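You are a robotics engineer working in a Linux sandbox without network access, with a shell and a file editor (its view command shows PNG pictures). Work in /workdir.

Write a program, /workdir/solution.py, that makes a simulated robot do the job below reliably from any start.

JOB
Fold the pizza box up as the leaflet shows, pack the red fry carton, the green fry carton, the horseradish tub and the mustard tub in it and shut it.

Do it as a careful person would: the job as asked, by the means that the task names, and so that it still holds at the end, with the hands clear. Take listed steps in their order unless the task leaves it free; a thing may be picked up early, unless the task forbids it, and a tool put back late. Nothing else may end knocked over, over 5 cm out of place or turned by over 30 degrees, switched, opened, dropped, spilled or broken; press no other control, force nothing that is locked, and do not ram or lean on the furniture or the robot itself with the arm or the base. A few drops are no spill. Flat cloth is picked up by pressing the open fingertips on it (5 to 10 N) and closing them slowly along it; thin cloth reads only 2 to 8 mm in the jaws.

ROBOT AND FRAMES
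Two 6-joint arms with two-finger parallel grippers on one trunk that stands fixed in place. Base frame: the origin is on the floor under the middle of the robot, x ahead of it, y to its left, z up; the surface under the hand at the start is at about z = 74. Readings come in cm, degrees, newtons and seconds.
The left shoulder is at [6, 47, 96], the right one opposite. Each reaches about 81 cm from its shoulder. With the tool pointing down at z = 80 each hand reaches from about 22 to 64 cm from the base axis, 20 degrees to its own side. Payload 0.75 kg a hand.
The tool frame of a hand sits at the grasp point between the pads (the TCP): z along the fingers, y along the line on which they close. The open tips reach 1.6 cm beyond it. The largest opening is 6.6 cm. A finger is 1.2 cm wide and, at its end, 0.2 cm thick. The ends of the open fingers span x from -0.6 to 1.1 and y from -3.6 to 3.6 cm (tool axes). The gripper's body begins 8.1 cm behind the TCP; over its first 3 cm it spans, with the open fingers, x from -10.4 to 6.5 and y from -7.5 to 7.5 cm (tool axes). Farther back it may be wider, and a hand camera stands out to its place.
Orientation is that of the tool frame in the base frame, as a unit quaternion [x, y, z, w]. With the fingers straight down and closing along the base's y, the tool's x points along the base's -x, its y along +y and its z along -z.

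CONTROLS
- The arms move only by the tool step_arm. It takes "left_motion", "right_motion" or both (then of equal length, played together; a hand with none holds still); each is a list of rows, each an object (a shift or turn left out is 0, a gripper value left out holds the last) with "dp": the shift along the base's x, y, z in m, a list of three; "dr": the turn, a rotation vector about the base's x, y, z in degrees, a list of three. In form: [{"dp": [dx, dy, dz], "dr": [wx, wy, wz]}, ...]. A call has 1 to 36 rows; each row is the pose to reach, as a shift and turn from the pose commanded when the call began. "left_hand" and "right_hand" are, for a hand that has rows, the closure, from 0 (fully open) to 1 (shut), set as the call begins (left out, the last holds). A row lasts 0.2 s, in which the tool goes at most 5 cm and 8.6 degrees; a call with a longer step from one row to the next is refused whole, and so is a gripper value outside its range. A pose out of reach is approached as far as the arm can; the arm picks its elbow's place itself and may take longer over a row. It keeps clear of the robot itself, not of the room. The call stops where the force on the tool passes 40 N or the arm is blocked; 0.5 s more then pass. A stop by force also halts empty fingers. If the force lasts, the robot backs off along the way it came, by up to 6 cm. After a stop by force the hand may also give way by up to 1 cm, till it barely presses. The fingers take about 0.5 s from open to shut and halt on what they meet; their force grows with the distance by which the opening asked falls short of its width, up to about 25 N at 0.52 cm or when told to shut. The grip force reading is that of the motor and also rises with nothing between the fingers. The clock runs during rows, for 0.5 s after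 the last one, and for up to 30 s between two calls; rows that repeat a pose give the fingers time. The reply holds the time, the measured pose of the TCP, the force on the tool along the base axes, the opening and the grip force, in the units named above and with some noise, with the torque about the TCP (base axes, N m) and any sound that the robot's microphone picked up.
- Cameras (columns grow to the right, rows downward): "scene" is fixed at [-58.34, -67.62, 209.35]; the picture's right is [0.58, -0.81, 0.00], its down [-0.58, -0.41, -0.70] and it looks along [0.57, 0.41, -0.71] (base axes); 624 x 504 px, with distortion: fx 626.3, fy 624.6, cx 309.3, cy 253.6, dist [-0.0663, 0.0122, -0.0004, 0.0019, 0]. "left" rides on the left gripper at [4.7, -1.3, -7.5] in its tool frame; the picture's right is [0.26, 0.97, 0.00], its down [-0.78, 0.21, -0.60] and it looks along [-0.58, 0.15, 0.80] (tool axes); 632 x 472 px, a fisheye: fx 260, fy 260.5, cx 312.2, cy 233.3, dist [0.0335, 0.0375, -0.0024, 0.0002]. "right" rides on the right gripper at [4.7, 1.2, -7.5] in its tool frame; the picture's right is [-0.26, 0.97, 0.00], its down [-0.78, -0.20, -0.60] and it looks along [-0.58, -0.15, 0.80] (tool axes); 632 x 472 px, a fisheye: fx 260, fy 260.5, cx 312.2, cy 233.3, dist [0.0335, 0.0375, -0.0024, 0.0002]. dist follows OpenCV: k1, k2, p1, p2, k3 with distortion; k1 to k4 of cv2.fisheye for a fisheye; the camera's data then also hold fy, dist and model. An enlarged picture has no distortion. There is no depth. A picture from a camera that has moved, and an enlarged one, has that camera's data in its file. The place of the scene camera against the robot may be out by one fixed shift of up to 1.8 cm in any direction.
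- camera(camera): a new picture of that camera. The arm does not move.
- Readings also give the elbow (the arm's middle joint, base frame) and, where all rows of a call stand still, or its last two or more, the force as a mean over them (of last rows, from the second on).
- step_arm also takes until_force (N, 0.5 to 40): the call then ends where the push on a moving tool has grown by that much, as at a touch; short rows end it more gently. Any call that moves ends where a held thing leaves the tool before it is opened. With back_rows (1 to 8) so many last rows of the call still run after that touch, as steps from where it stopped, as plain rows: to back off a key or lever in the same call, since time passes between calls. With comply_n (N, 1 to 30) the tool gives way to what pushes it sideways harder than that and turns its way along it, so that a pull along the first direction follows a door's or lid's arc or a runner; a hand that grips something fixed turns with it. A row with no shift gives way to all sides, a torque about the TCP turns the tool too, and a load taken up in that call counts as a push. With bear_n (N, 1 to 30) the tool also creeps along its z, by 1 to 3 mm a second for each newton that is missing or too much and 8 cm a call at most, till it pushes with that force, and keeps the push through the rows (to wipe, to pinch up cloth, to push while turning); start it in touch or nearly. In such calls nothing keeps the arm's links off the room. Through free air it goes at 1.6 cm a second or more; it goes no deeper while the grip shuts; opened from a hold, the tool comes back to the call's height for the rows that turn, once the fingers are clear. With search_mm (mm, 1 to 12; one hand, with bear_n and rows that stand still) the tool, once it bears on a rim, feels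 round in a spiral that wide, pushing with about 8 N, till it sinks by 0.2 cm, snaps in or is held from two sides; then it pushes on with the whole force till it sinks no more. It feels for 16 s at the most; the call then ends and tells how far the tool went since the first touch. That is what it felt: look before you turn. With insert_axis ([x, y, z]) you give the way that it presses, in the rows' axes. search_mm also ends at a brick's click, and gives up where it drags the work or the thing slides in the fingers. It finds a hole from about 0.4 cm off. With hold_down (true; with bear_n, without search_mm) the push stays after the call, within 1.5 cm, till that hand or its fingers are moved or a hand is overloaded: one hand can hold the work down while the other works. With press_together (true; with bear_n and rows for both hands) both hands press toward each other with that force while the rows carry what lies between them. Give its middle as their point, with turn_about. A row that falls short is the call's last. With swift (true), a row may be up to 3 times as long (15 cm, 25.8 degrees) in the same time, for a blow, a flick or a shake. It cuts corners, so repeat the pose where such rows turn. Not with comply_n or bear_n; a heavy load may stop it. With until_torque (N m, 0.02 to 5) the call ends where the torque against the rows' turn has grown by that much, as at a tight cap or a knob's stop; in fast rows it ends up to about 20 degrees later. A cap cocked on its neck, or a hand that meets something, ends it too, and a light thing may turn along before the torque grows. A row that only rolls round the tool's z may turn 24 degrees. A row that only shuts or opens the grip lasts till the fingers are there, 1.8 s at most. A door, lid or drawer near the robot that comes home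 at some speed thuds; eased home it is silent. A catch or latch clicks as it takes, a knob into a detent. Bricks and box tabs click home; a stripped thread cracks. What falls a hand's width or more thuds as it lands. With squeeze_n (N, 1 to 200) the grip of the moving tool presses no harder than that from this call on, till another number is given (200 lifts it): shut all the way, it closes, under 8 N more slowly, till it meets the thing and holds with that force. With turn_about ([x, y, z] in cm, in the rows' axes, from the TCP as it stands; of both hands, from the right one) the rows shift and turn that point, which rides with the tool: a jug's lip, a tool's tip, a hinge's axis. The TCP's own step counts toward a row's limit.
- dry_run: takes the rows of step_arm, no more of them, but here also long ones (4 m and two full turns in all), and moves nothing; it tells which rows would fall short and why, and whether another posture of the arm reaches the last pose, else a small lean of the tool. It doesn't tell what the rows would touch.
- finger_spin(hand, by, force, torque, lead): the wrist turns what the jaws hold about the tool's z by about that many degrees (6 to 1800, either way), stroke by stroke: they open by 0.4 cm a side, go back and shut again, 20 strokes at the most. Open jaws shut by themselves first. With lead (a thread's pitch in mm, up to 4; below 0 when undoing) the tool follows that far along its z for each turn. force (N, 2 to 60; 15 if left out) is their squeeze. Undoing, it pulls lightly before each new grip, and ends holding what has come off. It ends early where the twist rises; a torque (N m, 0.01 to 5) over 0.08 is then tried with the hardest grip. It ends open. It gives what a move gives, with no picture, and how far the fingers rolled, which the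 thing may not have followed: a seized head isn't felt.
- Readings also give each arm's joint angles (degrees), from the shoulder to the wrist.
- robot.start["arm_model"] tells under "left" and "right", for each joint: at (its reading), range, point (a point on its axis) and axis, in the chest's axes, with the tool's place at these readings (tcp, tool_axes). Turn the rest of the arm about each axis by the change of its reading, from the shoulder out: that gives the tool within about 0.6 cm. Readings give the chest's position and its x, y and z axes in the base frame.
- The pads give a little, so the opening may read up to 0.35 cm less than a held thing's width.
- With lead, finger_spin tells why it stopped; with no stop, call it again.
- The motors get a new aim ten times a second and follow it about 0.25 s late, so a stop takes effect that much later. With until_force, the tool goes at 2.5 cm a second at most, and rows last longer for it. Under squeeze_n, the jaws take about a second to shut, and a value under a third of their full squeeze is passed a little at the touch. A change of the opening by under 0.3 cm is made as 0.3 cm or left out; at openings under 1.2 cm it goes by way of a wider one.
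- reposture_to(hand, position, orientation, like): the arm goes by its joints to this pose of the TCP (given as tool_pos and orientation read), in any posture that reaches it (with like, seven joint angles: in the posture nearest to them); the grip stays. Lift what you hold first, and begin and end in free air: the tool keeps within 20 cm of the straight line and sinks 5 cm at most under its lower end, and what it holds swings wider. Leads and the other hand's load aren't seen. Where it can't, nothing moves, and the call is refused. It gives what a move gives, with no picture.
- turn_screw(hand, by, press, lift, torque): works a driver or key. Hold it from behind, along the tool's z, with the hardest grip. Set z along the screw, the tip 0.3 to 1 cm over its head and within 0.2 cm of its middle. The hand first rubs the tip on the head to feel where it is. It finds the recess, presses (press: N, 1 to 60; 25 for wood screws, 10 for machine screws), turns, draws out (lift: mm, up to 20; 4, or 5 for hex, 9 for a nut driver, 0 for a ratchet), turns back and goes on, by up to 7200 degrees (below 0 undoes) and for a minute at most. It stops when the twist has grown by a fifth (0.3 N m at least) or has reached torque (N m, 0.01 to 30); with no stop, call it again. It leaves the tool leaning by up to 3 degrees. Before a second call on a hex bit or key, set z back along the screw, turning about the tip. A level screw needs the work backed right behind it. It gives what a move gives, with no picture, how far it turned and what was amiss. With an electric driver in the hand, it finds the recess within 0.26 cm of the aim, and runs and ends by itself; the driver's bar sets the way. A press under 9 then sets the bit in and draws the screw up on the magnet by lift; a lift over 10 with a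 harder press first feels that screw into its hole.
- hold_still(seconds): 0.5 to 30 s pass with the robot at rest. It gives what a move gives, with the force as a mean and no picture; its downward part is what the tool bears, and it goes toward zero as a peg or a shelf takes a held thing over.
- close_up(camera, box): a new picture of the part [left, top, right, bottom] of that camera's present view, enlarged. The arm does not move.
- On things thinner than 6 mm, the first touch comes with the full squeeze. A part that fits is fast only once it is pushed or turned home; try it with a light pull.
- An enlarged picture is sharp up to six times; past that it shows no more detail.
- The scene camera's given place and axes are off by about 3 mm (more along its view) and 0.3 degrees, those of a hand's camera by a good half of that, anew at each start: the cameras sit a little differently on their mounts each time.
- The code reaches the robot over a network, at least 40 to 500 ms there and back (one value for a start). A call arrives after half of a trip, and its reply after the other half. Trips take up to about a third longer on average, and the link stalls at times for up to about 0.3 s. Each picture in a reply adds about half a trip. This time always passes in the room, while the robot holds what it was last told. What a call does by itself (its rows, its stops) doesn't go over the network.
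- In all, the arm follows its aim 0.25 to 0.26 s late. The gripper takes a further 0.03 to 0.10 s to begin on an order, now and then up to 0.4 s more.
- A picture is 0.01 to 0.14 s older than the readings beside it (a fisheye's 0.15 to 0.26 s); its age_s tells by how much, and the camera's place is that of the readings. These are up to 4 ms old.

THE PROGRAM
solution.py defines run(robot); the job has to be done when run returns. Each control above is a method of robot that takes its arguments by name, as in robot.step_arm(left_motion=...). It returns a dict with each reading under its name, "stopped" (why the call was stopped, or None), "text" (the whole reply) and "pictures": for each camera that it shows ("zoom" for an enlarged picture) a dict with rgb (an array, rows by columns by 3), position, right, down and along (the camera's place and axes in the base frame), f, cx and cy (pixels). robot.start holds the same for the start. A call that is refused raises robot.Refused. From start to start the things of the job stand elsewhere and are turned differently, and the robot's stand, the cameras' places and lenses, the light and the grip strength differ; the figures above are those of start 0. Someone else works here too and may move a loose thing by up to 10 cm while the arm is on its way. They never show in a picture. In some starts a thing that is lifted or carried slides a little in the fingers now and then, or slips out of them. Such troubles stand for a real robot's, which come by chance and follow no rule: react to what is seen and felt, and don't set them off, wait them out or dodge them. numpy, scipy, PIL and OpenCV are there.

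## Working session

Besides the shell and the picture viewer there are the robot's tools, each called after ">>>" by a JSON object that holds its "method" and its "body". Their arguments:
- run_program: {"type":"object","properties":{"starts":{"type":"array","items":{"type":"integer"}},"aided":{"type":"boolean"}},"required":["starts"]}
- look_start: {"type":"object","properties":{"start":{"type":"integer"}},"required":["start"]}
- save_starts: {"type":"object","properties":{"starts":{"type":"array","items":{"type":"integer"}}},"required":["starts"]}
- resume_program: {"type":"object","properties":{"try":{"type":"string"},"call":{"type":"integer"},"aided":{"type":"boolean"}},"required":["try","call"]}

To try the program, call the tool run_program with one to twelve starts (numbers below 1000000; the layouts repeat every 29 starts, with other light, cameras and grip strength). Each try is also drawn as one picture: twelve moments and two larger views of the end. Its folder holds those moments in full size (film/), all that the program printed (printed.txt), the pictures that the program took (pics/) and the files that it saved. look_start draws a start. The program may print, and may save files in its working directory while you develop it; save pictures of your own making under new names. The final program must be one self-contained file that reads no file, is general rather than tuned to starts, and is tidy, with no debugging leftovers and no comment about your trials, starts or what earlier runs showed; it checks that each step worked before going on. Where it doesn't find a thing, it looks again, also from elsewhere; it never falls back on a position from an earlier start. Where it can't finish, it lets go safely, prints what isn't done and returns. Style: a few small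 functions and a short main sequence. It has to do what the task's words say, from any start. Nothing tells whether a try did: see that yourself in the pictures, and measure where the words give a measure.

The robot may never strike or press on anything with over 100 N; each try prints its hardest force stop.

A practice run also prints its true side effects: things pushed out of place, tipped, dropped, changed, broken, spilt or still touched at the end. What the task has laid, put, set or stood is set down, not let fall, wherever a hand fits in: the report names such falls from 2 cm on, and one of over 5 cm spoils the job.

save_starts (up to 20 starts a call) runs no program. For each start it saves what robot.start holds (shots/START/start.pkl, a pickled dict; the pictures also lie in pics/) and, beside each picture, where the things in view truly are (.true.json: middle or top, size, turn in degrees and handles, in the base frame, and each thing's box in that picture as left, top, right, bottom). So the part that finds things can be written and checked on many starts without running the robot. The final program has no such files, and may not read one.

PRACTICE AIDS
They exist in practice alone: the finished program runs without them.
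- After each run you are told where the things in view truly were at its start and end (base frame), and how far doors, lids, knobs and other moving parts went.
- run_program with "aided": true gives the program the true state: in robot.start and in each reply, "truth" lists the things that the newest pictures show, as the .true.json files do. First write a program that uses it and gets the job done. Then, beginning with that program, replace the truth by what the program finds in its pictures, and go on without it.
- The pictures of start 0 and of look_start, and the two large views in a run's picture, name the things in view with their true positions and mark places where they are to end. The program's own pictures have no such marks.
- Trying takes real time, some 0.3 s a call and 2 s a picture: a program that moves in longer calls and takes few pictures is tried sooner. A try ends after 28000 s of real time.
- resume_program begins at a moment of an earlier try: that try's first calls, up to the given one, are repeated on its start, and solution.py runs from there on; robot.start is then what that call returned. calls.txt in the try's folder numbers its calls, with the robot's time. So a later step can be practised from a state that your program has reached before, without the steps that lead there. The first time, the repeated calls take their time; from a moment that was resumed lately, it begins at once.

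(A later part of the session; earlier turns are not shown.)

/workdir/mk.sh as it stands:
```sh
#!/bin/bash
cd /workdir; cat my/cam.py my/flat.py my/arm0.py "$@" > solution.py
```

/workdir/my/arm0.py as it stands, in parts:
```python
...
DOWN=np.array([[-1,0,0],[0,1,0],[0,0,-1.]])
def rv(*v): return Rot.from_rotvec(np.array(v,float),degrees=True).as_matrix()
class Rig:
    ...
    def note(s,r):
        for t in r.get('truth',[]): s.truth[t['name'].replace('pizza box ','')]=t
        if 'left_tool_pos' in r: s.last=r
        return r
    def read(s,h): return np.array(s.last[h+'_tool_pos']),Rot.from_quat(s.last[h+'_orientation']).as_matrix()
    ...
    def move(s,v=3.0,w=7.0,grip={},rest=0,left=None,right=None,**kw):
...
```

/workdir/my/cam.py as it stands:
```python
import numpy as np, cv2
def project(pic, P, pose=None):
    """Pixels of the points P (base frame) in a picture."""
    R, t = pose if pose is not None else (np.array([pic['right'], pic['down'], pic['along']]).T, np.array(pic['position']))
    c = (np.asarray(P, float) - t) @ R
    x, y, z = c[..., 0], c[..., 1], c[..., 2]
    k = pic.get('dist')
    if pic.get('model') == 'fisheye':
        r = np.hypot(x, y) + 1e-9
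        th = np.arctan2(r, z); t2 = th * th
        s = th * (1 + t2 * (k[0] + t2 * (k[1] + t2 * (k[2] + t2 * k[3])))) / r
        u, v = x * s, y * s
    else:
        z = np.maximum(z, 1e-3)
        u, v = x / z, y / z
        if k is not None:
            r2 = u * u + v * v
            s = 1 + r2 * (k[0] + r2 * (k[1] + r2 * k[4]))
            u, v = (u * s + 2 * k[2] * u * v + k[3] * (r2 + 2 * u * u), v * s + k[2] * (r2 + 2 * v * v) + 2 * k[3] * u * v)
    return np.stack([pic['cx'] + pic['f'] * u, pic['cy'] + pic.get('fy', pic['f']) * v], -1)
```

>>> {"method": "run_program", "body": {"starts": [4], "aided": true}}

```text
start 4: the program ran to its end; ended at 86 s after 55 calls; force stops 0; side effects: none; picture: runs/008_start4/film.png
truly, at the start (base frame, cm): pizza box middle [44.5, 11.0, 74.1], turned -175.0 degrees; red fry carton middle [38.6, -38.6, 75.2], turned -13.0 degrees; pizza box inside top [44.6, 10.8, 74.3], turned -175.0 degrees; green fry carton middle [68.2, -24.2, 75.2], turned 16.0 degrees; horseradish tub middle [58.0, 36.6, 75.3], turned 12.0 degrees; mustard tub middle [39.2, 39.4, 75.3], turned -138.0 degrees; pizza box right lid wing middle [36.1, -14.4, 74.1], turned to 0.0 degrees (shut 90.0, open 0.0); pizza box right back ear middle [33.9, -2.3, 74.1], turned to 0.0 degrees (shut 90.0, open 0.0); pizza box right front ear middle [31.6, 22.1, 74.1], turned to -0.0 degrees (shut 90.0, open 0.0); pizza box front wall middle [43.4, 23.3, 74.1], turned to -0.0 degrees (shut 90.0, open 0.0); pizza box lid middle [46.8, -13.0, 74.1], turned to 0.0 degrees (shut 90.0, open 0.0); pizza box wall top middle [43.1, 26.3, 74.1], turned to -0.0 degrees (shut 90.0, open 0.0); pizza box right side middle [32.8, 9.9, 74.1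], turned to 0.0 degrees (shut 90.0, open 0.0); pizza box inner wall middle [42.8, 29.2, 74.1], turned to -0.0 degrees (shut 90.0, open 0.0); pizza box back wall middle [45.7, -1.3, 74.1], turned to -0.0 degrees (shut 90.0, open 0.0); pizza box lid flap middle [47.9, -24.3, 74.1], turned to 0.0 degrees (shut 90.0, open 0.0)
truly, at the end (base frame, cm): pizza box middle [44.5, 11.0, 74.1], turned -175.0 degrees; red fry carton middle [38.6, -38.6, 75.2], turned -13.0 degrees; pizza box inside top [44.6, 10.8, 74.3], turned -175.0 degrees; green fry carton middle [68.2, -24.2, 75.2], turned 16.0 degrees; horseradish tub middle [58.0, 36.6, 75.3], turned 12.0 degrees; mustard tub middle [39.2, 39.4, 75.3], turned -138.0 degrees; pizza box right back ear middle [33.9, -2.3, 74.1], turned to 0.0 degrees (shut 90.0, open 0.0); pizza box right lid wing middle [36.1, -14.4, 74.1], turned to 0.0 degrees (shut 90.0, open 0.0); pizza box back wall middle [45.7, -1.3, 74.1], turned to -0.0 degrees (shut 90.0, open 0.0); pizza box lid middle [46.8, -13.0, 74.1], turned to 0.0 degrees (shut 90.0, open 0.0); pizza box right side middle [32.8, 9.9, 74.1], turned to 0.0 degrees (shut 90.0, open 0.0); pizza box left back ear middle [57.4, -0.1, 74.1], turned to 0.0 degrees (shut 90.0, open 0.0); pizza box lid flap middle [47.9, -24.3, 74.1], turned to 0.0 degrees (shut 90.0, open 0.0); pizza box left lid wing middle [57.6, -12.3, 74.1], turned to 0.0 degrees (shut 90.0, open 0.0); breaded fry middle [37.3, 51.7, 75.3], turned -93.0 degrees; pizza box inner wall middle [42.8, 29.2, 74.1], turned to -0.0 degrees (shut 90.0, open 0.0)
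truly, parts that move: pizza box right lid wing turns from 90 (shut) to 0 (open) degrees: 0 at the start, 0 to 0 on the way, 0 at the end; pizza box right back ear turns from 90 (shut) to 0 (open) degrees: 0 at the start, 0 to 0 on the way, 0 at the end; pizza box right front ear turns from 90 (shut) to 0 (open) degrees: -0 at the start, -0 to -0 on the way, -0 at the end; pizza box front wall turns from 90 (shut) to 0 (open) degrees: -0 at the start, -0 to -0 on the way, -0 at the end; pizza box lid turns from 90 (shut) to 0 (open) degrees: 0 at the start, 0 to 0 on the way, 0 at the end; pizza box wall top turns from 90 (shut) to 0 (open) degrees: -0 at the start, -0 to -0 on the way, -0 at the end; pizza box right side turns from 90 (shut) to 0 (open) degrees: 0 at the start, 0 to 0 on the way, 0 at the end; pizza box inner wall turns from 90 (shut) to 0 (open) degrees: -0 at the start, -0 to -0 on the way, -0 at the end
11  0.34  0.23] F [-10.1, 4.4, 1.4] | err [3.15 1.02 1.13] [-5.43 13.59 -0.32] 31 0.45
((35, 25, 86), (0, 0, 0)) left lag [-0.21  0.19 -0.12] [-0.    0.46 -0.11] F [7.9, -3.9, -1.7] | err [ 0.11  0.29 -0.04] [ 0.47 -0.06 -5.24] 112 0.13
((45, 10, 84), (-30, 0, 0)) left lag [-0.81  0.17 -0.21] [0.09 0.45 0.35] F [-7.1, 4.8, 2.3] | err [-0.01  0.13 -0.15] [ 0.44 -2.16 -4.71] 88 0.17
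((45, 10, 84), (0, -30, 0)) left lag [-0.33  0.59 -0.17] [ 0.48  0.2  -0.46] F [-6.0, 8.1, 2.2] | err [ 0.05  0.11 -0.  ] [ 2.63 -0.21 -4.63] 77 0.2
((50, 15, 84), (0, 25, 0)) left lag [-0.59 -0.12 -0.27] [ 0.02 -2.99  0.11] F [-8.6, 6.2, 1.1] | err [ 0.02  0.12 -0.07] [-1.05 -0.02 -4.64] 65 0.14
((42, 20, 86), (0, 0, -120)) left lag [-0.58 -0.09 -0.66] [-1.6   4.37  0.22] F [8.7, -7.7, -2.0] | err [ 0.14  0.11 -0.06] [ 0.12 -0.22 -5.17] 147 0.15
((38, 40, 100), (0, 0, 0)) left lag [-0.48 -0.49 -0.11] [-0.57 -2.29 -0.46] F [3.2, -1.8, -1.9] | err [ 0.13  0.49 -0.08] [ 0.27 -0.11 -5.02] 65 0.14
((42, -10, 88), (0, 0, 0)) right lag [-0.26 -0.4   0.01] [ 0.11  0.11 -0.  ] F [-8.2, -9.1, 0.3] | err [-0.55  0.28  0.31] [ 1.39 -0.38 -5.74] 91 0.19
((42, -10, 82), (0, 0, 0)) right lag [ 0.02 -0.15  0.39] [ 0.46 -0.34 -0.11] F [1.1, -1.0, 3.1] | err [-0.54  0.27  0.35] [ 1.48 -0.25 -5.75] 88 0.2
((42, -10, 88), (0, 0, 0)) right lag [-0.4  -0.51 -1.4 ] [-1.03  1.15  0.  ] F [-0.5, 0.6, -4.4] | err [-0.55  0.25  0.32] [ 1.39 -0.37 -5.74] 85 0.17
((42, -10, 88), (0, 0, 60)) right lag [-0.51 -0.08 -0.52] [-0.12  2.05 -0.25] F [-5.8, -5.4, -0.7] | err [-0.46  0.2   0.36] [ 1.39 -0.13 -5.78] 159 0.14
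((42, -10, 88), (0, 0, -40)) right lag [-0.11 -0.49 -0.88] [-1.37  0.26 -0.13] F [2.8, 1.1, -2.3] | err [-0.52  0.32  0.34] [ 1.32 -0.31 -5.76] 92 0.16
((42, 5, 84), (30, 0, 0)) right lag [-0.04 -0.52 -0.42] [-0.2   0.46 -0.83] F [-7.9, -9.5, 1.2] | err [-0.3   0.12  0.61] [ 1.33  2.43 -5.47] 99 0.17
((42, 12, 82), (45, 0, 0)) right lag [ 0.04 -0.48 -0.48] [-0.18  0.35 -0.85] F [-4.4, -7.4, 3.7] | err [-0.22 -0.06  0.65] [ 1.37  3.51 -4.84] 76 0.11
((50, -15, 84), (0, -30, 0)) right lag [-0.34 -0.03 -1.02] [-0.32  1.04  0.75] F [7.2, 5.3, -4.5] | err [-0.62  0.19  0.22] [ 3.81 -0.06 -5.03] 81 0.12
((35, -20, 86), (0, 0, 0)) right lag [-0.17  0.05 -0.16] [-0.    0.34  0.11] F [6.3, 7.1, -3.3] | err [-0.57  0.36  0.27] [ 1.35 -0.4  -5.86] 100 0.15
((35, -5, 86), (0, 0, 120)) right lag [ 0.08 -0.49 -0.07] [-0.8   2.05 -0.83] F [-7.0, -9.0, -0.2] | err [-0.35  0.32  0.45] [ 1.46  0.27 -5.76] 132 0.18
```

```bash
cd /workdir; cat runs/008_start4/printed.txt | head -16
```

```text
s left lag [0. 0. 0.] [0. 0. 0.] F [0.8, 0.6, -0.6] | err [ 0.14  0.26 -0.  ] [ 0.52 -0.09 -5.05] 171 0.15
s right lag [0. 0. 0.] [0. 0. 0.] F [-0.5, 0.4, -0.1] | err [-0.59  0.28  0.35] [ 1.49 -0.2  -5.61] 170 0.15
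((42, 15, 88), (0, 0, 0)) left lag [-0.36  0.39 -0.06] [ 0.23  0.23 -0.23] F [-8.2, 5.8, 0.5] | err [ 0.05  0.18 -0.04] [ 0.52 -0.09 -5.12] 71 0.15
((42, 15, 82), (0, 0, 0)) left lag [0.   0.06 0.48] [-0.46 -0.46 -0.23] F [0.8, -0.7, 2.3] | err [ 0.08  0.17 -0.03] [ 0.53 -0.09 -5.17] 74 0.13
((42, 15, 88), (0, 0, 0)) left lag [-0.48  0.48 -1.22] [ 1.03  1.15 -0.23] F [-0.7, 0.6, -4.8] | err [ 0.09  0.19 -0.02] [ 0.47  0.02 -5.09] 79 0.12
((42, 10, 88), (0, 0, 0)) left lag [-0.27  0.47 -0.14] [ 0.11  0.11 -0.46] F [-8.0, 9.5, 0.8] | err [-0.    0.18 -0.03] [ 0.51 -0.15 -5.15] 86 0.17
((42, 15, 88), (0, 0, 0)) left lag [-0.31  0.05 -0.76] [0.57 0.57 0.23] F [8.4, -7.9, -1.2] | err [ 0.06  0.13 -0.02] [ 0.57 -0.   -5.14] 73 0.18
((42, 15, 88), (0, 0, 40)) left lag [-0.19  0.27 -0.75] [ 1.15  0.18 -0.27] F [5.8, -4.1, -2.6] | err [-0.03  0.22 -0.04] [ 0.44 -0.11 -5.19] 88 0.13
((42, 15, 88), (0, 0, 0)) left lag [-0.33  0.08 -0.75] [0.57 0.46 0.23] F [9.4, -7.4, -1.0] | err [ 0.1   0.14 -0.02] [ 0.57 -0.02 -5.11] 72 0.19
((42, 15, 88), (0, 0, -60)) left lag [-0.53  0.17 -0.77] [-0.01  1.59  0.1 ] F [-1.4, 0.9, -2.5] | err [ 0.14  0.14 -0.05] [ 0.44 -0.11 -5.06] 129 0.11
((42, 15, 88), (0, 0, 0)) left lag [-0.23  0.3  -0.71] [ 0.34  0.69 -0.23] F [3.9, -3.0, -1.6] | err [ 0.08  0.12 -0.03] [ 0.6  -0.01 -5.17] 75 0.18
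((50, 25, 86), (0, 0, 0)) left lag [-0.57  0.21 -0.06] [-0.11  0.34  0.23] F [-10.1, 4.4, 1.4] | err [3.15 1.02 1.13] [-5.43 13.59 -0.32] 31 0.45
((35, 25, 86), (0, 0, 0)) left lag [-0.21  0.19 -0.12] [-0.    0.46 -0.11] F [7.9, -3.9, -1.7] | err [ 0.11  0.29 -0.04] [ 0.47 -0.06 -5.24] 112 0.13
((45, 10, 84), (-30, 0, 0)) left lag [-0.81  0.17 -0.21] [0.09 0.45 0.35] F [-7.1, 4.8, 2.3] | err [-0.01  0.13 -0.15] [ 0.44 -2.16 -4.71] 88 0.17
((45, 10, 84), (0, -30, 0)) left lag [-0.33  0.59 -0.17] [ 0.48  0.2  -0.46] F [-6.0, 8.1, 2.2] | err [ 0.05  0.11 -0.  ] [ 2.63 -0.21 -4.63] 77 0.2
((50, 15, 84), (0, 25, 0)) left lag [-0.59 -0.12 -0.27] [ 0.02 -2.99  0.11] F [-8.6, 6.2, 1.1] | err [ 0.02  0.12 -0.07] [-1.05 -0.02 -4.64] 65 0.14
```

```bash
cd /workdir; cat > my/t3.py <<'EOF'
import pickle, numpy as np, sys
from scipy.spatial.transform import Rotation as Rot
from scipy.optimize import least_squares
np.set_printoptions(precision=2,suppress=True,linewidth=200)
log,model=pickle.load(open(sys.argv[1],'rb'))
def fk(m,q):
    p=np.array(m['tcp']);R=np.array(m['tool_axes']).T
    for j in range(6,-1,-1):
        if j==2: continue
        a=np.array(m['axis'][j]);c=np.array(m['point'][j])
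        Q=Rot.from_rotvec(a/np.linalg.norm(a)*np.radians(q[j]-m['at'][j])).as_matrix()
        p=Q@(p-c)+c;R=Q@R
    return p+[0,0,96],R
def ik(m,p,R,q0):
    def f(x):
        pp,RR=fk(m,np.insert(x,2,0)); return np.r_[pp-p,Rot.from_matrix(RR@R.T).as_rotvec(degrees=True)*0.3]
    return np.insert(least_squares(f,np.delete(q0,2)).x,2,0)
for h in ('left','right'):
    L=[l for l in log if l[0]==h]; m=model[h]; prev=None
    for l in L:
        q=np.array(l[1]); p,R=fk(m,q); qr=ik(m,l[2],l[3],q); qc=ik(m,l[8],l[9],q)
        print(h,'fk',p-l[2],'dq',np.delete(qr-(prev if prev is not None else qr),2),'lag',np.delete(qr-qc,2)); prev=qr
    L=[l for l in L if l[6]>60]
    def res(x,mode):
        out=[]
        for l in L:
            q=np.array(l[1]); p0,R0=fk(m,q); p,R=fk(m,q+np.insert(x[:6],2,0))
            p=p+R@x[6:9]*(mode&1>0)+x[9:12]*(mode&2>0)
            out+=list((p-p0-l[5])*3)+list(Rot.from_matrix(R@R0.T@l[4].T).as_rotvec(degrees=True))
        return np.r_[out,x[6:]*0.01]
    for mode in range(4):
        r=least_squares(res,np.zeros(12),args=(mode,)); e=r.fun[:-6].reshape(-1,6)
        print(h,mode,r.x,'pos rms',e[:,:3].std(0)/3,'rot rms',e[:,3:].std(0))
EOF
python3 my/t3.py runs/008_start4/log.pkl
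```

```text
left fk [-0.01 -0.   -0.01] dq [0. 0. 0. 0. 0. 0.] lag [0. 0. 0. 0. 0. 0.]
left fk [-0.03  0.01  0.01] dq [  0.01  17.92   1.24  -0.03 -20.06   0.01] lag [-0.05 -0.72  1.37 -0.02 -0.32 -0.28]
left fk [ 0.01 -0.02  0.03] dq [-0.02  4.95  2.81  0.07 -8.73 -0.05] lag [-0.07 -0.91  0.64  0.05 -0.37 -0.32]
left fk [-0.02  0.01  0.01] dq [ 0.03 -3.56 -2.81 -0.06  8.55  0.06] lag [-0.04  0.67  1.37 -0.01 -0.5  -0.27]
left fk [0.02 0.04 0.03] dq [  4.04   5.26 -11.5    0.02   4.86   3.81] lag [-0.15 -0.89  1.88  0.   -0.82 -0.61]
left fk [-0.    0.06 -0.02] dq [-3.78 -5.33 10.66 -0.05 -4.68 -3.08] lag [ 0.22  0.6   0.53 -0.05 -0.32  0.47]
left fk [ 0.04 -0.    0.06] dq [-0.   -0.06  0.09 -0.74  0.04 39.78] lag [ 0.22  0.55  0.61 -0.8  -0.25  0.25]
left fk [-0.    0.04 -0.04] dq [  0.03  -0.06   0.11   0.66  -0.19 -39.72] lag [ 0.24  0.47  0.73 -0.13 -0.48  0.52]
left fk [-0.01 -0.02  0.02] dq [ -0.4   -0.07   0.18   1.22   0.37 -60.99] lag [-0.17  0.4   0.9   1.14 -0.12 -0.51]
left fk [-0.01 -0.05  0.  ] dq [-0.01 -0.08  0.   -0.88 -0.38 60.  ] lag [-0.17  0.32  0.91  0.21 -0.49 -0.48]
left fk [-0.02  0.01 -0.03] dq [-14.92   2.2   -1.06   0.06  -1.62 -14.49] lag [-0.03 -0.9   1.73  0.28 -0.57  0.09]
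left fk [-0.01 -0.01 -0.01] dq [ 10.45 -20.15  33.55   0.08 -13.29  10.  ] lag [-0.19 -0.1   0.44  0.34  0.03 -0.51]
left fk [ 0.02 -0.01  0.05] dq [ -1.91  21.34 -25.23  35.42  -8.63 -24.38] lag [ 0.37 -0.91  2.13  0.59 -0.95 -0.07]
left fk [0.02 0.02 0.04] dq [ 16.67  -0.58   0.93 -71.05  -1.86  62.35] lag [-0.14 -0.79  1.77 -0.36 -0.64 -0.11]
left fk [ 0.03  0.02 -0.01] dq [-19.5   36.68 -73.38  47.72  68.77 -39.56] lag [ 0.93 -2.8   5.67 -1.84 -3.53 -0.4 ]
left fk [-0.03  0.01  0.  ] dq [   3.45  -42.3    74.34   -8.21  -47.8  -121.12] lag [-1.19  1.46 -0.94  4.3   2.15 -2.97]
left fk [ 0.   -0.01  0.01] dq [-22.35 -34.59  18.43  -4.2   11.17  98.93] lag [ 1.   -2.13  2.58  0.04 -2.82  0.54]
left 0 [-0.01  0.08 -0.05 -0.55  0.21 -4.92  0.    0.    0.    0.    0.    0.  ] pos rms [0.06 0.09 0.02] rot rms [0.16 0.1  0.06]
left 1 [ 0.09  0.15 -0.12 -0.54  0.2  -4.83 -0.01  0.11 -0.03  0.    0.    0.  ] pos rms [0.04 0.08 0.03] rot rms [0.16 0.09 0.06]
left 2 [ 0.53  0.05 -0.09 -0.51  0.27 -4.41  0.    0.    0.    0.29  0.36 -0.05] pos rms [0.05 0.07 0.02] rot rms [0.13 0.06 0.05]
left 3 [ 0.52  0.04 -0.08 -0.51  0.28 -4.42 -0.01  0.08 -0.04  0.28  0.29 -0.09] pos rms [0.03 0.07 0.02] rot rms [0.13 0.06 0.05]
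right fk [ 0.05 -0.01  0.03] dq [0. 0. 0. 0. 0. 0.] lag [0. 0. 0. 0. 0. 0.]
right fk [-0.   -0.02 -0.03] dq [ -6.48  18.75  -7.42   0.26 -12.56  -6.2 ] lag [-0.17 -0.99  1.75  0.17 -0.76 -0.22]
right fk [-0.   -0.03 -0.04] dq [ 0.01  4.62  3.03 -0.09 -8.22  0.13] lag [-0.16 -0.9   0.89  0.08 -0.55 -0.08]
right fk [-0.03  0.04  0.  ] dq [ 0.04 -2.94 -3.21  0.02  8.26 -0.06] lag [-0.12  0.69  1.57  0.1  -0.72 -0.15]
right fk [ 0.01  0.01 -0.02] dq [ -0.07  -0.11  -1.55   1.28   1.66 -60.16] lag [-0.19  0.58  0.02  1.43  0.92 -0.33]
right fk [-0.02  0.02 -0.03] dq [  0.19  -0.07   0.83  -2.18  -1.16 100.68] lag [ 0.01  0.52  0.84 -0.8  -0.19  0.37]
right fk [ 0.02  0.   -0.03] dq [  3.34  11.96 -10.01  25.95 -23.67 -48.96] lag [-0.28 -0.59  1.92  0.35 -0.98  0.05]
right fk [ 0.03 -0.02  0.03] dq [  1.92  10.37 -10.01  17.29  -9.37 -10.93] lag [-0.21 -0.69  2.28  0.83 -1.28 -0.62]
right fk [ 0.03 -0.01  0.03] dq [ -7.82 -25.46  39.88 -74.7   -2.3   38.7 ] lag [-0.03  0.8   0.44  0.75 -0.71 -1.01]
right fk [-0.01  0.04  0.02] dq [ -0.17 -16.59  16.6   32.54  17.72 -22.19] lag [ 0.1   0.17  0.11  0.28 -0.02 -0.17]
right fk [-0.02 -0.01 -0.  ] dq [  11.46   19.98  -34.52    0.92   16.12 -107.81] lag [-0.87  0.63 -0.96  1.28  2.18 -0.46]
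right 0 [ 0.27 -1.3   1.62  0.91 -1.49  5.66  0.    0.    0.    0.    0.    0.  ] pos rms [0.07 0.13 0.08] rot rms [0.2  0.17 0.15]
right 1 [ 0.23 -0.98  1.26  0.94 -1.47  5.61  0.14 -0.08 -0.13  0.    0.    0.  ] pos rms [0.05 0.1  0.06] rot rms [0.19 0.16 0.15]
right 2 [-0.45 -0.09 -0.22  0.9  -0.92  5.01  0.   -0.    0.   -0.91  0.01  0.14] pos rms [0.07 0.05 0.05] rot rms [0.09 0.13 0.06]
right 3 [-0.45 -0.26 -0.2   0.9  -0.77  5.02  0.11 -0.04 -0.18 -0.79  0.08 -0.16] pos rms [0.03 0.03 0.04] rot rms [0.09 0.13 0.06]
```

```bash
cd /workdir; cat > my/e2.py <<'EOF'
def run(robot):
    g=Rig(robot); log=[]; rng=np.random.default_rng(1)
    def rec(tag):
        for h in ('left','right'): log.append((h,tag,g.last['clock'],g.last[h+'_joint angles'],*g.read(h),*g.cmd[h],g.last[h+'_wrist_force']))
    rec('s')
    for k in range(14):
        T={}
        for h,s in (('left',1),('right',-1)):
            p=np.array([rng.uniform(30,50),s*rng.uniform(16,35),rng.uniform(82,92)])
            T[h]=(p,rv(-s*rng.uniform(0,40),rng.uniform(-30,0),0)@rv(0,0,rng.uniform(-60,60))@DOWN)
        g.move(left=[T['left']],right=[T['right']]); rec('big')
        if k<3:
            for t in (0.5,2,8): g.note(robot.hold_still(seconds=t)); rec('hold')
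        for j in range(4):
            T={h:(g.cmd[h][0]+rng.normal(0,2,3),rv(*rng.normal(0,4,3))@g.cmd[h][1]) for h in T}
            g.move(left=[T['left']],right=[T['right']],v=1,w=3); rec('small')
    pickle.dump((log,robot.start['arm_model']),open('log.pkl','wb'))
EOF
./mk.sh my/e2.py
```

```text
(no output)
```

>>> {"method": "run_program", "body": {"starts": [4,7]}}

```text
start 4: the program ran to its end; ended at 164 s after 79 calls; force stops 0; side effects: fry box is still touched; picture: runs/009_start4/film.png
truly, at the start (base frame, cm): pizza box middle [44.5, 11.0, 74.1], turned -175.0 degrees; red fry carton middle [38.6, -38.6, 75.2], turned -13.0 degrees; pizza box inside top [44.6, 10.8, 74.3], turned -175.0 degrees; green fry carton middle [68.2, -24.2, 75.2], turned 16.0 degrees; horseradish tub middle [58.0, 36.6, 75.3], turned 12.0 degrees; mustard tub middle [39.2, 39.4, 75.3], turned -138.0 degrees; pizza box right lid wing middle [36.1, -14.4, 74.1], turned to 0.0 degrees (shut 90.0, open 0.0); pizza box right back ear middle [33.9, -2.3, 74.1], turned to 0.0 degrees (shut 90.0, open 0.0); pizza box right front ear middle [31.6, 22.1, 74.1], turned to -0.0 degrees (shut 90.0, open 0.0); pizza box front wall middle [43.4, 23.3, 74.1], turned to -0.0 degrees (shut 90.0, open 0.0); pizza box lid middle [46.8, -13.0, 74.1], turned to 0.0 degrees (shut 90.0, open 0.0); pizza box wall top middle [43.1, 26.3, 74.1], turned to -0.0 degrees (shut 90.0, open 0.0); pizza box right side middle [32.8, 9.9, 74.1], turned to 0.0 degrees (shut 90.0, open 0.0); pizza box inner wall middle [42.8, 29.2, 74.1], turned to -0.0 degrees (shut 90.0, open 0.0); pizza box back wall middle [45.7, -1.3, 74.1], turned to -0.0 degrees (shut 90.0, open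 0.0); pizza box lid flap middle [47.9, -24.3, 74.1], turned to 0.0 degrees (shut 90.0, open 0.0)
truly, at the end (base frame, cm): pizza box middle [44.4, 11.0, 74.2], turned -174.0 degrees; red fry carton middle [38.4, -38.5, 75.2], turned -11.0 degrees; pizza box inside top [44.4, 10.9, 74.3], turned -174.0 degrees; green fry carton middle [68.2, -24.2, 75.2], turned 16.0 degrees; horseradish tub middle [58.0, 36.6, 75.3], turned 12.0 degrees; mustard tub middle [39.2, 39.4, 75.3], turned -138.0 degrees; pizza box front wall middle [43.1, 23.3, 74.2], turned to 0.0 degrees (shut 90.0, open 0.0); pizza box right side middle [32.6, 9.8, 74.2], turned to 0.0 degrees (shut 90.0, open 0.0); pizza box right front ear middle [31.4, 22.0, 74.2], turned to 0.0 degrees (shut 90.0, open 0.0); pizza box wall top middle [42.8, 26.3, 74.2], turned to -0.0 degrees (shut 90.0, open 0.0); pizza box inner wall middle [42.6, 29.2, 74.2], turned to -0.0 degrees (shut 90.0, open 0.0); pizza box left side middle [56.1, 12.2, 74.2], turned to 0.0 degrees (shut 90.0, open 0.0); pizza box left front ear middle [54.9, 24.4, 74.2], turned to 0.1 degrees (shut 90.0, open 0.0); pizza box back wall middle [45.6, -1.2, 74.2], turned to 0.0 degrees (shut 90.0, open 0.0); pizza box right back ear middle [33.9, -2.3, 74.2], turned to 0.2 degrees (shut 90.0, open 0.0); pizza box lid flap middle [48.0, -24.3, 74.1], turned to 0.0 degrees (shut 90.0, open 0.0)
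truly, parts that move: pizza box right lid wing turns from 90 (shut) to 0 (open) degrees: 0 at the start, 0 to 0 on the way, 0 at the end; pizza box right back ear turns from 90 (shut) to 0 (open) degrees: 0 at the start, 0 to 0.2 on the way, 0.2 at the end; pizza box right front ear turns from 90 (shut) to 0 (open) degrees: -0 at the start, -0 to -0 on the way, 0 at the end; pizza box front wall turns from 90 (shut) to 0 (open) degrees: -0 at the start, -0 to 0.1 on the way, 0 at the end; pizza box lid turns from 90 (shut) to 0 (open) degrees: 0 at the start, 0 to 0 on the way, 0 at the end; pizza box wall top turns from 90 (shut) to 0 (open) degrees: -0 at the start, -0 to -0 on the way, -0 at the end; pizza box right side turns from 90 (shut) to 0 (open) degrees: 0 at the start, 0 to 0 on the way, 0 at the end; pizza box inner wall turns from 90 (shut) to 0 (open) degrees: -0 at the start, -0 to -0 on the way, -0 at the end

start 7: the program ran to its end; ended at 160 s after 79 calls; force stops 0; side effects: none; picture: runs/009_start7/film.png
truly, at the start (base frame, cm): pizza box middle [41.7, 9.4, 74.1], turned 177.0 degrees; red fry carton middle [42.0, -34.7, 75.2], turned 66.0 degrees; pizza box inside top [41.7, 9.3, 74.3], turned 177.0 degrees; green fry carton middle [73.6, -26.4, 75.2], turned -144.0 degrees; horseradish tub middle [42.8, 44.9, 75.3], turned 29.0 degrees; mustard tub middle [56.5, 46.0, 75.3], turned 98.0 degrees; pizza box right lid wing middle [29.8, -14.5, 74.1], turned to 0.0 degrees (shut 90.0, open 0.0); pizza box lid middle [40.6, -14.7, 74.1], turned to 0.0 degrees (shut 90.0, open 0.0); pizza box right back ear middle [29.4, -2.3, 74.1], turned to 0.0 degrees (shut 90.0, open 0.0); pizza box back wall middle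 [41.2, -2.9, 74.1], turned to -0.0 degrees (shut 90.0, open 0.0); pizza box right front ear middle [30.5, 22.2, 74.1], turned to -0.0 degrees (shut 90.0, open 0.0); pizza box right side middle [29.9, 10.0, 74.1], turned to 0.0 degrees (shut 90.0, open 0.0); pizza box lid flap middle [40.1, -26.0, 74.1], turned to 0.0 degrees (shut 90.0, open 0.0); pizza box front wall middle [42.3, 21.8, 74.1], turned to -0.0 degrees (shut 90.0, open 0.0); pizza box left lid wing middle [51.4, -15.5, 74.1], turned to 0.0 degrees (shut 90.0, open 0.0); pizza box wall top middle [42.4, 24.7, 74.1], turned to -0.0 degrees (shut 90.0, open 0.0)
truly, at the end (base frame, cm): pizza box middle [41.6, 9.5, 74.1], turned 178.0 degrees; red fry carton middle [42.1, -34.6, 75.2], turned 65.0 degrees; pizza box inside top [41.6, 9.4, 74.3], turned 178.0 degrees; green fry carton middle [73.6, -26.4, 75.2], turned -144.0 degrees; horseradish tub middle [42.8, 44.9, 75.3], turned 29.0 degrees; mustard tub middle [56.5, 46.0, 75.3], turned 98.0 degrees; pizza box front wall middle [42.1, 21.9, 74.2], turned to 0.0 degrees (shut 90.0, open 0.0); pizza box wall top middle [42.2, 24.8, 74.2], turned to 0.0 degrees (shut 90.0, open 0.0); pizza box right front ear middle [30.3, 22.2, 74.2], turned to 0.0 degrees (shut 90.0, open 0.0); pizza box inner wall middle [42.3, 27.8, 74.2], turned to -0.0 degrees (shut 90.0, open 0.0); pizza box right side middle [29.8, 10.0, 74.2], turned to 0.0 degrees (shut 90.0, open 0.0); pizza box left front ear middle [53.9, 21.3, 74.2], turned to 0.0 degrees (shut 90.0, open 0.0); pizza box left side middle [53.4, 9.1, 74.2], turned to 0.0 degrees (shut 90.0, open 0.0); pizza box back wall middle [41.1, -2.8, 74.1], turned to -0.0 degrees (shut 90.0, open 0.0); pizza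 box left lid wing middle [51.4, -15.4, 74.2], turned to 0.0 degrees (shut 90.0, open 0.0); pizza box right back ear middle [29.3, -2.2, 74.2], turned to 0.0 degrees (shut 90.0, open 0.0)
truly, parts that move: pizza box right lid wing turns from 90 (shut) to 0 (open) degrees: 0 at the start, 0 to 0 on the way, -0 at the end; pizza box lid turns from 90 (shut) to 0 (open) degrees: 0 at the start, 0 to 0 on the way, 0 at the end; pizza box right back ear turns from 90 (shut) to 0 (open) degrees: 0 at the start, 0 to 0 on the way, 0 at the end; pizza box back wall turns from 90 (shut) to 0 (open) degrees: -0 at the start, -0 to -0 on the way, -0 at the end; pizza box right front ear turns from 90 (shut) to 0 (open) degrees: -0 at the start, -0 to -0 on the way, 0 at the end; pizza box right side turns from 90 (shut) to 0 (open) degrees: 0 at the start, 0 to 0 on the way, 0 at the end; pizza box lid flap turns from 90 (shut) to 0 (open) degrees: 0 at the start, 0 to 0 on the way, 0 at the end; pizza box front wall turns from 90 (shut) to 0 (open) degrees: -0 at the start, -0 to -0 on the way, 0 at the end
```

```bash
cd /workdir; ls runs | tail -2; cat > my/t4.py <<'EOF'
exec(open('my/t3.py').read().split("for h in")[0])
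for h in ('left','right'):
    m=model[h]; prev=None; D=[];
    for l in [l for l in log if l[0]==h]:
        q=np.array(l[3]); qr=ik(m,l[4],l[5],q); qc=ik(m,l[6],l[7],q)
        dq=qr-(prev if prev is not None else qr); prev=qr
        if len(D)<14 and h=='left' and len(sys.argv)>2: print(l[1],l[2],'dq',np.delete(dq,2),'lag',np.delete(qr-qc,2),l[8])
        D.append((l[1],qr,dq,qr-qc,l[4]))
    for j in (0,1,3,4,5,6):
        S=[d for d in D if d[0]=='small' and abs(d[2][j])>0.7]
        A=np.array([[1,-np.sign(d[2][j]),(np.hypot(d[4][0]-6,abs(d[4][1])-47)-45)/20] for d in S]); y=np.array([d[3][j] for d in S])
        x=np.linalg.lstsq(A,y,rcond=None)[0]; print(h,j,x,'res',np.std(A@x-y).round(2))
EOF
python3 my/t4.py runs/009_start4/log.pkl 1; python3 my/t4.py runs/*_start7/log.pkl
```

```text
009_start4
009_start7
s 0.0 dq [0. 0. 0. 0. 0. 0.] lag [0. 0. 0. 0. 0. 0.] [0.8, 0.6, -0.6]
big 2.6 dq [ -39.5     0.12   55.55   82.43  -51.57 -120.42] lag [ 0.13 -1.32  0.26 -0.78  0.35  1.39] [2.5, -1.2, 2.2]
hold 3.8 dq [ 0.02  0.1   0.11  0.66  0.08 -0.42] lag [ 0.14 -1.22  0.37 -0.12  0.43  0.97] [0.8, -1.7, 3.8]
hold 6.6 dq [-0.04  0.01  0.04 -0.14  0.04  0.09] lag [ 0.1  -1.21  0.41 -0.26  0.48  1.06] [-0.1, -0.3, 2.5]
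hold 15.4 dq [-0.09  0.1   0.09  0.73  0.24 -1.05] lag [ 0.01 -1.1   0.5   0.47  0.71  0.01] [1.2, -0.3, 3.8]
small 16.8 dq [ 1.3   0.08  2.26  1.03 -2.52 -1.99] lag [-0.54 -0.64  0.27 -0.14  0.78  0.74] [5.0, 0.9, -0.3]
small 18.9 dq [ 9.98 -3.91  9.89 18.33 -2.97 -9.71] lag [-0.56 -0.71  0.18 -1.44  0.34  1.71] [6.5, 0.9, -4.1]
small 20.6 dq [  9.56  -0.38   1.53  17.28  -1.86 -13.79] lag [-0.3  -0.77  0.4  -1.04  0.26  1.23] [3.7, -1.5, -6.2]
small 22.2 dq [ -8.61   0.16  -1.82 -17.29   6.03  10.33] lag [ 0.08 -1.38  1.31  0.36  0.34 -0.29] [-6.3, 0.0, 2.9]
big 24.1 dq [  9.87 -22.13   1.77 -33.88 -13.09  24.79] lag [-0.88 -0.41 -0.27 -0.42  1.38  0.27] [7.0, -0.1, -1.8]
hold 25.4 dq [ 0.02 -0.02  0.04  0.06 -0.03 -0.05] lag [-0.86 -0.42 -0.23 -0.36  1.35  0.22] [6.0, -1.7, -1.6]
hold 28.1 dq [-0.04  0.06  0.04  0.28  0.04 -0.47] lag [-0.9  -0.36 -0.19 -0.07  1.4  -0.25] [6.0, -1.6, -2.6]
hold 36.9 dq [ 0.02 -0.19  0.19 -0.33  0.04  0.38] lag [-0.88 -0.55 -0.   -0.4   1.43  0.13] [4.0, -1.5, -2.5]
small 38.2 dq [ -1.94  -4.72   0.91 -12.77   4.51   4.71] lag [-0.5  -0.44 -0.56 -0.48  1.63  0.35] [5.8, -4.0, -2.3]
left 0 [4.37 1.51 6.21] res 5.95
left 1 [1.88 1.49 3.58] res 2.98
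left 3 [-2.07  1.66 -3.91] res 6.92
left 4 [0.21 0.74 0.88] res 33.56
left 5 [ 3.66 -3.77  3.46] res 13.83
left 6 [20.51 10.43 30.32] res 48.6
right 0 [-0.04  1.    1.13] res 2.36
right 1 [ 1.14 -0.15  6.85] res 2.96
right 3 [ -9.45  -0.37 -30.45] res 8.81
right 4 [ 0.43  0.47 -0.04] res 12.6
right 5 [ 6.22 -0.44 16.66] res 5.39
right 6 [14.07  2.12 40.07] res 29.74
left 0 [2.76 1.42 4.17] res 4.61
left 1 [0.84 1.55 2.26] res 2.34
left 3 [-1.09  1.53 -2.12] res 5.62
left 4 [-3.02 -1.36 -3.35] res 40.36
left 5 [-2.7   0.02 -4.67] res 8.95
left 6 [23.19  3.36 28.15] res 47.1
right 0 [0.5  0.91 2.34] res 2.25
right 1 [0.29 0.21 4.63] res 2.74
right 3 [ -9.36   0.46 -27.68] res 8.44
right 4 [0.68 2.58 6.81] res 19.3
right 5 [ 9.66  0.95 23.6 ] res 7.28
right 6 [13.08  5.16 32.17] res 28.3
```

```bash
cd /workdir; cat > my/t5.py <<'EOF'
exec(open('my/t3.py').read().split("for h in")[0])
for l in [l for l in log if l[0]==sys.argv[2]][:60]:
    if l[1]!='hold': print(l[1][0],l[2],np.delete(l[3],2).round(0),l[4].round(0),(l[4]-l[6]).round(1),Rot.from_matrix(l[5]@l[7].T).as_rotvec(degrees=True).round(1))
EOF
python3 my/t5.py runs/009_start4/log.pkl right | head -36; head -20 runs/009_start4/calls.txt
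```

```text
s 0.0 [52. 17. 78.  0. 86. 52.] [ 33. -12. 100.] [0. 0. 0.] [0. 0. 0.]
b 2.6 [31. 23. 93. -3. 56. 28.] [ 46. -24.  88.] [-0.1  0.1  0.4] [ 0.7  0.2 -0.3]
s 16.8 [31. 24. 93. -0. 61. 22.] [ 45. -24.  88.] [-0.3  0.2  0. ] [ 0.6  0.3 -0.1]
s 18.9 [22. 28. 88. 10. 62.  6.] [ 49. -27.  87.] [-0.6 -0.   0.1] [ 0.6  0.5 -0.2]
s 20.6 [20. 28. 89. 10. 61.  6.] [ 49. -28.  86.] [-0.3  0.2 -0.4] [ 0.4  1.1 -0.1]
s 22.2 [17. 26. 90. 10. 59.  5.] [ 51. -30.  88.] [-0.3  0.3 -0.7] [ 0.9  1.5 -0.3]
b 24.1 [ 22.   5. 114.   1.  46. -25.] [ 43. -31.  92.] [-0.1 -0.1 -0.1] [ 0.7  2.2 -0.6]
s 38.2 [ 23.  -0. 119.  -4.  40. -17.] [ 43. -32.  93.] [ 0.  -0.1 -0. ] [0.6 1.8 0.4]
s 39.8 [ 24.   4. 112.  -8.  47.  -5.] [ 44. -32.  93.] [-0.4 -0.3  0.1] [0.9 1.1 0.2]
s 41.2 [ 28.   3. 112. -12.  48.   6.] [ 44. -31.  95.] [-0.4 -0.3 -0.7] [0.3 1.9 0.5]
s 43.0 [ 28.   2. 116. -12.  39.   6.] [ 44. -30.  94.] [-0.2  0.2 -0.1] [0.7 1.5 0.4]
b 45.0 [ 41.   7. 125.   4.  30. -19.] [ 34. -22.  86.] [ 0.2 -0.2  0.7] [1.  0.8 0. ]
s 59.3 [ 36.   8. 132.  24.  21. -42.] [ 34. -23.  84.] [-0.1  0.2  0.8] [0.7 0.9 1. ]
s 60.7 [ 33.  12. 131.  24.  20. -52.] [ 35. -25.  81.] [-0.6 -0.1  0.4] [0.7 1.8 0.6]
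s 62.5 [ 31.  12. 128.  30.  31. -56.] [ 34. -24.  82.] [-0.7 -0.1 -0.1] [0.2 2.3 0.5]
s 64.0 [ 37.  12. 128.  23.  33. -49.] [ 31. -23.  82.] [-0.2 -0.4  0.5] [ 0.4  1.6 -0.2]
b 68.4 [ 18.   9. 117.  16.  45.  64.] [ 41. -31.  88.] [-0.7  0.2 -0.2] [-0.4  0.4  0.2]
s 70.6 [ 16.  14. 114.  27.  49.  61.] [ 42. -30.  86.] [-0.6  0.1  0.3] [-0.8 -0.2 -0.2]
s 72.3 [ 17.  14. 116.  27.  43.  62.] [ 42. -29.  85.] [ 0.  -0.1  0.6] [-0.4 -0.7 -0.5]
s 73.6 [ 18.  15. 116.  22.  40.  70.] [ 43. -30.  85.] [-0.5 -0.2  0.3] [-0.5  0.3 -0.5]
s 75.6 [ 24.  12. 119.  12.  41.  86.] [ 39. -29.  85.] [ 0.  -0.1  0. ] [-0.9 -0.4 -0.5]
b 77.7 [ 22.  18. 118.  24.  31.  45.] [ 42. -27.  83.] [-0.6  0.1  0.3] [-0.1 -0.  -0.1]
s 79.1 [ 25.  19. 115.  13.  33.  63.] [ 43. -27.  82.] [-0.4 -0.4  0.3] [-0.3 -0.3 -0.2]
s 81.1 [ 27.  22. 107.   4.  53.  76.] [ 41. -28.  83.] [-0.3 -0.3  0.3] [-0.3 -0.6 -0.5]
s 82.5 [ 28.  22. 106.   1.  58.  78.] [ 40. -29.  83.] [-0.5 -0.4 -0.3] [-0.9  0.3  0. ]
s 84.0 [28. 25. 98. -1. 65. 73.] [ 42. -28.  84.] [-0.3 -0.3  0.4] [-0.2 -0.3 -0.7]
b 87.8 [ 33.   3. 125.  -0.  33. -21.] [ 38. -26.  88.] [-0.2  0.2  0.1] [0.3 1.8 0.5]
s 89.6 [ 33.   2. 135.   8.  20. -24.] [ 35. -27.  85.] [ 0.1 -0.2  0.4] [0.4 1.4 0.2]
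s 91.2 [ 38.  -0. 133.  -0.  26.  -6.] [ 33. -25.  87.] [-0.4 -0.5 -0.2] [0.2 1.7 0.3]
s 92.7 [ 43.   2. 134.  -4.  23.  -0.] [ 32. -24.  85.] [ 0.2 -0.1  0.8] [1.1 0.9 0.1]
s 94.1 [ 43.   3. 128.  -4.  32.   2.] [ 33. -23.  87.] [-0.6 -0.2  0.4] [0.5 1.  1. ]
b 97.3 [ 26.   6. 130.  17.  25.  21.] [ 38. -29.  85.] [-0.1  0.2  0.7] [ 0.8 -0.4  0.4]
s 99.3 [ 26.  12. 127.  26.  25.   7.] [ 38. -27.  83.] [-0.6 -0.   0.3] [ 0.5  0.3 -0.1]
s 100.7 [ 22.  11. 127.  33.  28.  -2.] [ 39. -28.  84.] [-0.7 -0.  -0.3] [0.2 1.2 0.1]
s 102.3 [ 18.   8. 139.  74.  23. -48.] [ 37. -29.  83.] [-0.2  0.2  0.2] [0.4 0.4 0.5]
s 103.8 [ 16.  10. 144.  93.  26. -65.] [ 35. -30.  82.] [0.1 0.2 0.9] [ 0.8 -0.7 -0.1]
1 2.6 s step_arm
2 3.8 s hold_still
3 6.6 s hold_still
4 15.4 s hold_still
5 16.8 s step_arm
6 18.9 s step_arm
7 20.6 s step_arm
8 22.2 s step_arm
9 24.1 s step_arm
10 25.4 s hold_still
11 28.1 s hold_still
12 36.9 s hold_still
13 38.2 s step_arm
14 39.8 s step_arm
15 41.2 s step_arm
16 43.0 s step_arm
17 45.0 s step_arm
18 46.2 s hold_still
19 49.0 s hold_still
20 57.8 s hold_still
```

```bash
cd /workdir; sed -i 's/\[:60\]//' my/t5.py; python3 my/t5.py runs/009_start4/log.pkl right | tail -n +37 | awk 'NR%3==0'; python3 my/t5.py runs/009_start4/log.pkl left | awk 'NR%5==0'; cat runs/009_start4/printed.txt
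```

```text
s 110.0 [ 34.  10. 123.  34.  23.   2.] [ 38. -20.  87.] [-0.3 -0.4  0.2] [ 0.5  0.2 -0.3]
b 115.7 [ 12.   8. 130.  38.  38. -68.] [ 37. -32.  84.] [-0.1  0.3  0.2] [1.2 1.7 0.3]
s 120.8 [  4.  25. 117.  39.  48. -76.] [ 41. -35.  79.] [-0.7  0.2  0.5] [0.9 1.1 0.2]
s 127.3 [33. 20. 96.  6. 46. 43.] [ 46. -19.  90.] [-0.6 -0.  -0. ] [-0.1  0.6 -0.1]
s 132.4 [22. 18. 99. 22. 48. 14.] [ 48. -24.  91.] [0.2 2.  1.2] [ 1.4  2.4 -2.9]
s 137.3 [21. 20. 95. 26. 44.  8.] [ 51. -23.  92.] [-0.6  2.8  4.4] [16.8 13.6 -0.2]
b 141.8 [ 22.  13. 111.  36.  32.  -8.] [ 47. -23.  91.] [9.6 2.9 2.8] [ 15.6  17.1 -36. ]
s 145.1 [ 20.  14. 116.  51.  28. -27.] [ 47. -24.  89.] [ 9.8  7.2 12.1] [ 19.9  19.7 -39.6]
s 150.0 [ 50.  26.  68. -13.  77.  92.] [ 43. -10.  99.] [ 8.3  6.7 12. ] [ 12.   -5.2 -47.2]
s 154.7 [ 51.  46.  46. -23.  87.  99.] [47. -8. 94.] [ 8.3  6.7 11.9] [ 13.7 -14.6 -44.4]
s 161.0 [10. 44. 56. 37. 72. 12.] [ 61. -25.  92.] [ 8.1  7.1 10.6] [  4.7  27.3 -42.4]
s 20.6 [  23.    8.  151.  120.   30. -106.] [32. 27. 83.] [-0.2  0.1  0.3] [-0.5  0.2  0.1]
s 41.2 [ 20. -11. 155.  83.  20. -94.] [30. 31. 86.] [0.1 0.  0.9] [-1.1 -0.4 -0.1]
s 62.5 [ 15.  21. 118.  43.  29. -76.] [45. 30. 81.] [-0.1  0.   0.6] [-1.2  0.5 -0.3]
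s 73.6 [ 25.  37. 108. 104.  29. -25.] [49. 16. 79.] [-0.   0.3 -0.3] [0.9 0.2 1.4]
s 82.5 [ 40.  17. 132. -76.   8. 147.] [38. 23. 80.] [-0.2  0.  -0.1] [ 0.7 -0.4 -0.1]
s 92.7 [ 23.  -4. 130.  23.  32. -51.] [37. 29. 91.] [-0.   0.1  0.1] [-0.7  1.4 -0.6]
s 102.3 [ 27.  29. 104.  -5.  19.  48.] [52. 24. 81.] [-0.4  0.3  0. ] [-0.   0.  -0.1]
s 112.0 [ 32.   4. 119.  -4.  41.  -6.] [39. 28. 90.] [-0.5  0.4 -0.5] [-0.2  1.9 -0.4]
s 120.8 [ 48.  -2. 143. -33.  26.  76.] [29. 29. 84.] [0.  0.3 0.3] [-0.4 -0.3  0.4]
s 131.1 [ 30.  15. 132. -45.   6. 140.] [41. 28. 81.] [-0.4  0.5  0.2] [ 1.2 -0.   1.1]
s 138.7 [ 35.  28. 113. -42.  12. 154.] [47. 21. 79.] [-2.   4.5 -6.2] [23.2 -9.4 19. ]
s 145.1 [ 43.  28. 118. -69.  16. 175.] [43. 20. 78.] [ 0.7 -7.9 -5.4] [-13.3  27.1  64.4]
s 153.1 [20. 35. 86. 23. 57. 50.] [50. 24. 83.] [ 1.5 -6.7 -1. ] [20.2 32.3 58. ]
s 162.2 [ 42.  26. 120.  12.  11.  62.] [37. 17. 77.] [ 2.  -6.3 -1.3] [ 1.1 27.6 63.7]
```

```bash
cd /workdir; cat > my/t4.py <<'EOF'
exec(open('my/t3.py').read().split("for h in")[0])
for h in ('left','right'):
    m=model[h]; L=[]
    for l in [l for l in log if l[0]==h]:
        if np.linalg.norm(l[4]-l[6])>1.8 or Rot.from_matrix(l[5]@l[7].T).magnitude()>0.07: break
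        L.append(l)
    R00=L[0][5]
    Q=np.array([ik(m,l[4],l[5],np.array(l[3])) for l in L]); dq=np.r_[np.zeros((1,7)),np.diff(Q,axis=0)]
    sel=[i for i,l in enumerate(L) if l[1]=='small' and L[i][3][5]>20]
    def jac(q):
        p,R=fk(m,q); J=[]
        for j in (0,1,3,4,5,6):
            e=np.zeros(7);e[j]=.01;p1,R1=fk(m,q+e); J.append(np.r_[p1-p,Rot.from_matrix(R1@R.T).as_rotvec(degrees=True)]/.01)
        return np.array(J).T
    A=[];y=[]
    for i in sel:
        l=L[i]; Ji=np.linalg.inv(jac(Q[i])); lag=Ji@np.r_[l[4]-l[6],Rot.from_matrix(l[5]@l[7].T).as_rotvec(degrees=True)]
        B=np.eye(6); B[3:,3:]=l[5]@R00.T
        d=np.delete(dq[i],2)
        for j in range(6):
            if abs(d[j])<0.5: continue
            e=np.eye(6)[j]
            A.append(np.r_[(Ji@B)[j],e,-e*np.sign(d[j]),j]); y.append(lag[j])
    A=np.array(A);y=np.array(y);jj=A[:,-1];A=A[:,:-1]
    x=np.linalg.solve(A.T@A+0.02*np.eye(18),A.T@y); r=A@x-y
    print(h,len(sel),'init',x[:6],'R0',Rot.from_matrix(np.diag([-1,1,-1.])@R00.T).as_rotvec(degrees=True),'\n  sag',x[6:12],'fric',x[12:],'res',np.array([r[jj==j].std() for j in range(6)]))
EOF
python3 my/t4.py runs/009_start4/log.pkl; python3 my/t4.py runs/*_start7/log.pkl
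```

```text
left 27 init [ 0.08 -0.12  0.94 -0.77 -1.   -0.23] R0 [-0.8  -0.92  0.23] 
  sag [-0.12  0.89  0.49  0.3  -0.08 -0.23] fric [0.3  0.43 0.47 0.18 0.17 0.41] res [0.13 0.16 0.12 0.34 0.2  0.37]
right 38 init [ 0.2   0.13  1.02  1.19 -0.81 -0.07] R0 [ 1.03 -0.69 -0.34] 
  sag [ 0.07  0.81  0.67 -0.07 -0.11  0.06] fric [0.33 0.53 0.49 0.18 0.26 0.33] res [0.09 0.17 0.2  0.29 0.2  0.29]
left 28 init [ 0.03  0.08  0.83 -0.81 -0.85 -0.09] R0 [-0.92 -0.8   0.11] 
  sag [ 0.08  0.93  0.32  0.19 -0.08 -0.12] fric [0.31 0.48 0.41 0.19 0.12 0.26] res [0.12 0.14 0.11 0.32 0.2  0.33]
right 38 init [-0.03  0.02  1.02  1.15 -0.83  0.03] R0 [ 1.03 -0.8  -0.34] 
  sag [-0.    1.08  0.32  0.   -0.04 -0.04] fric [0.28 0.63 0.45 0.15 0.16 0.35] res [0.1  0.22 0.15 0.26 0.17 0.3 ]
```

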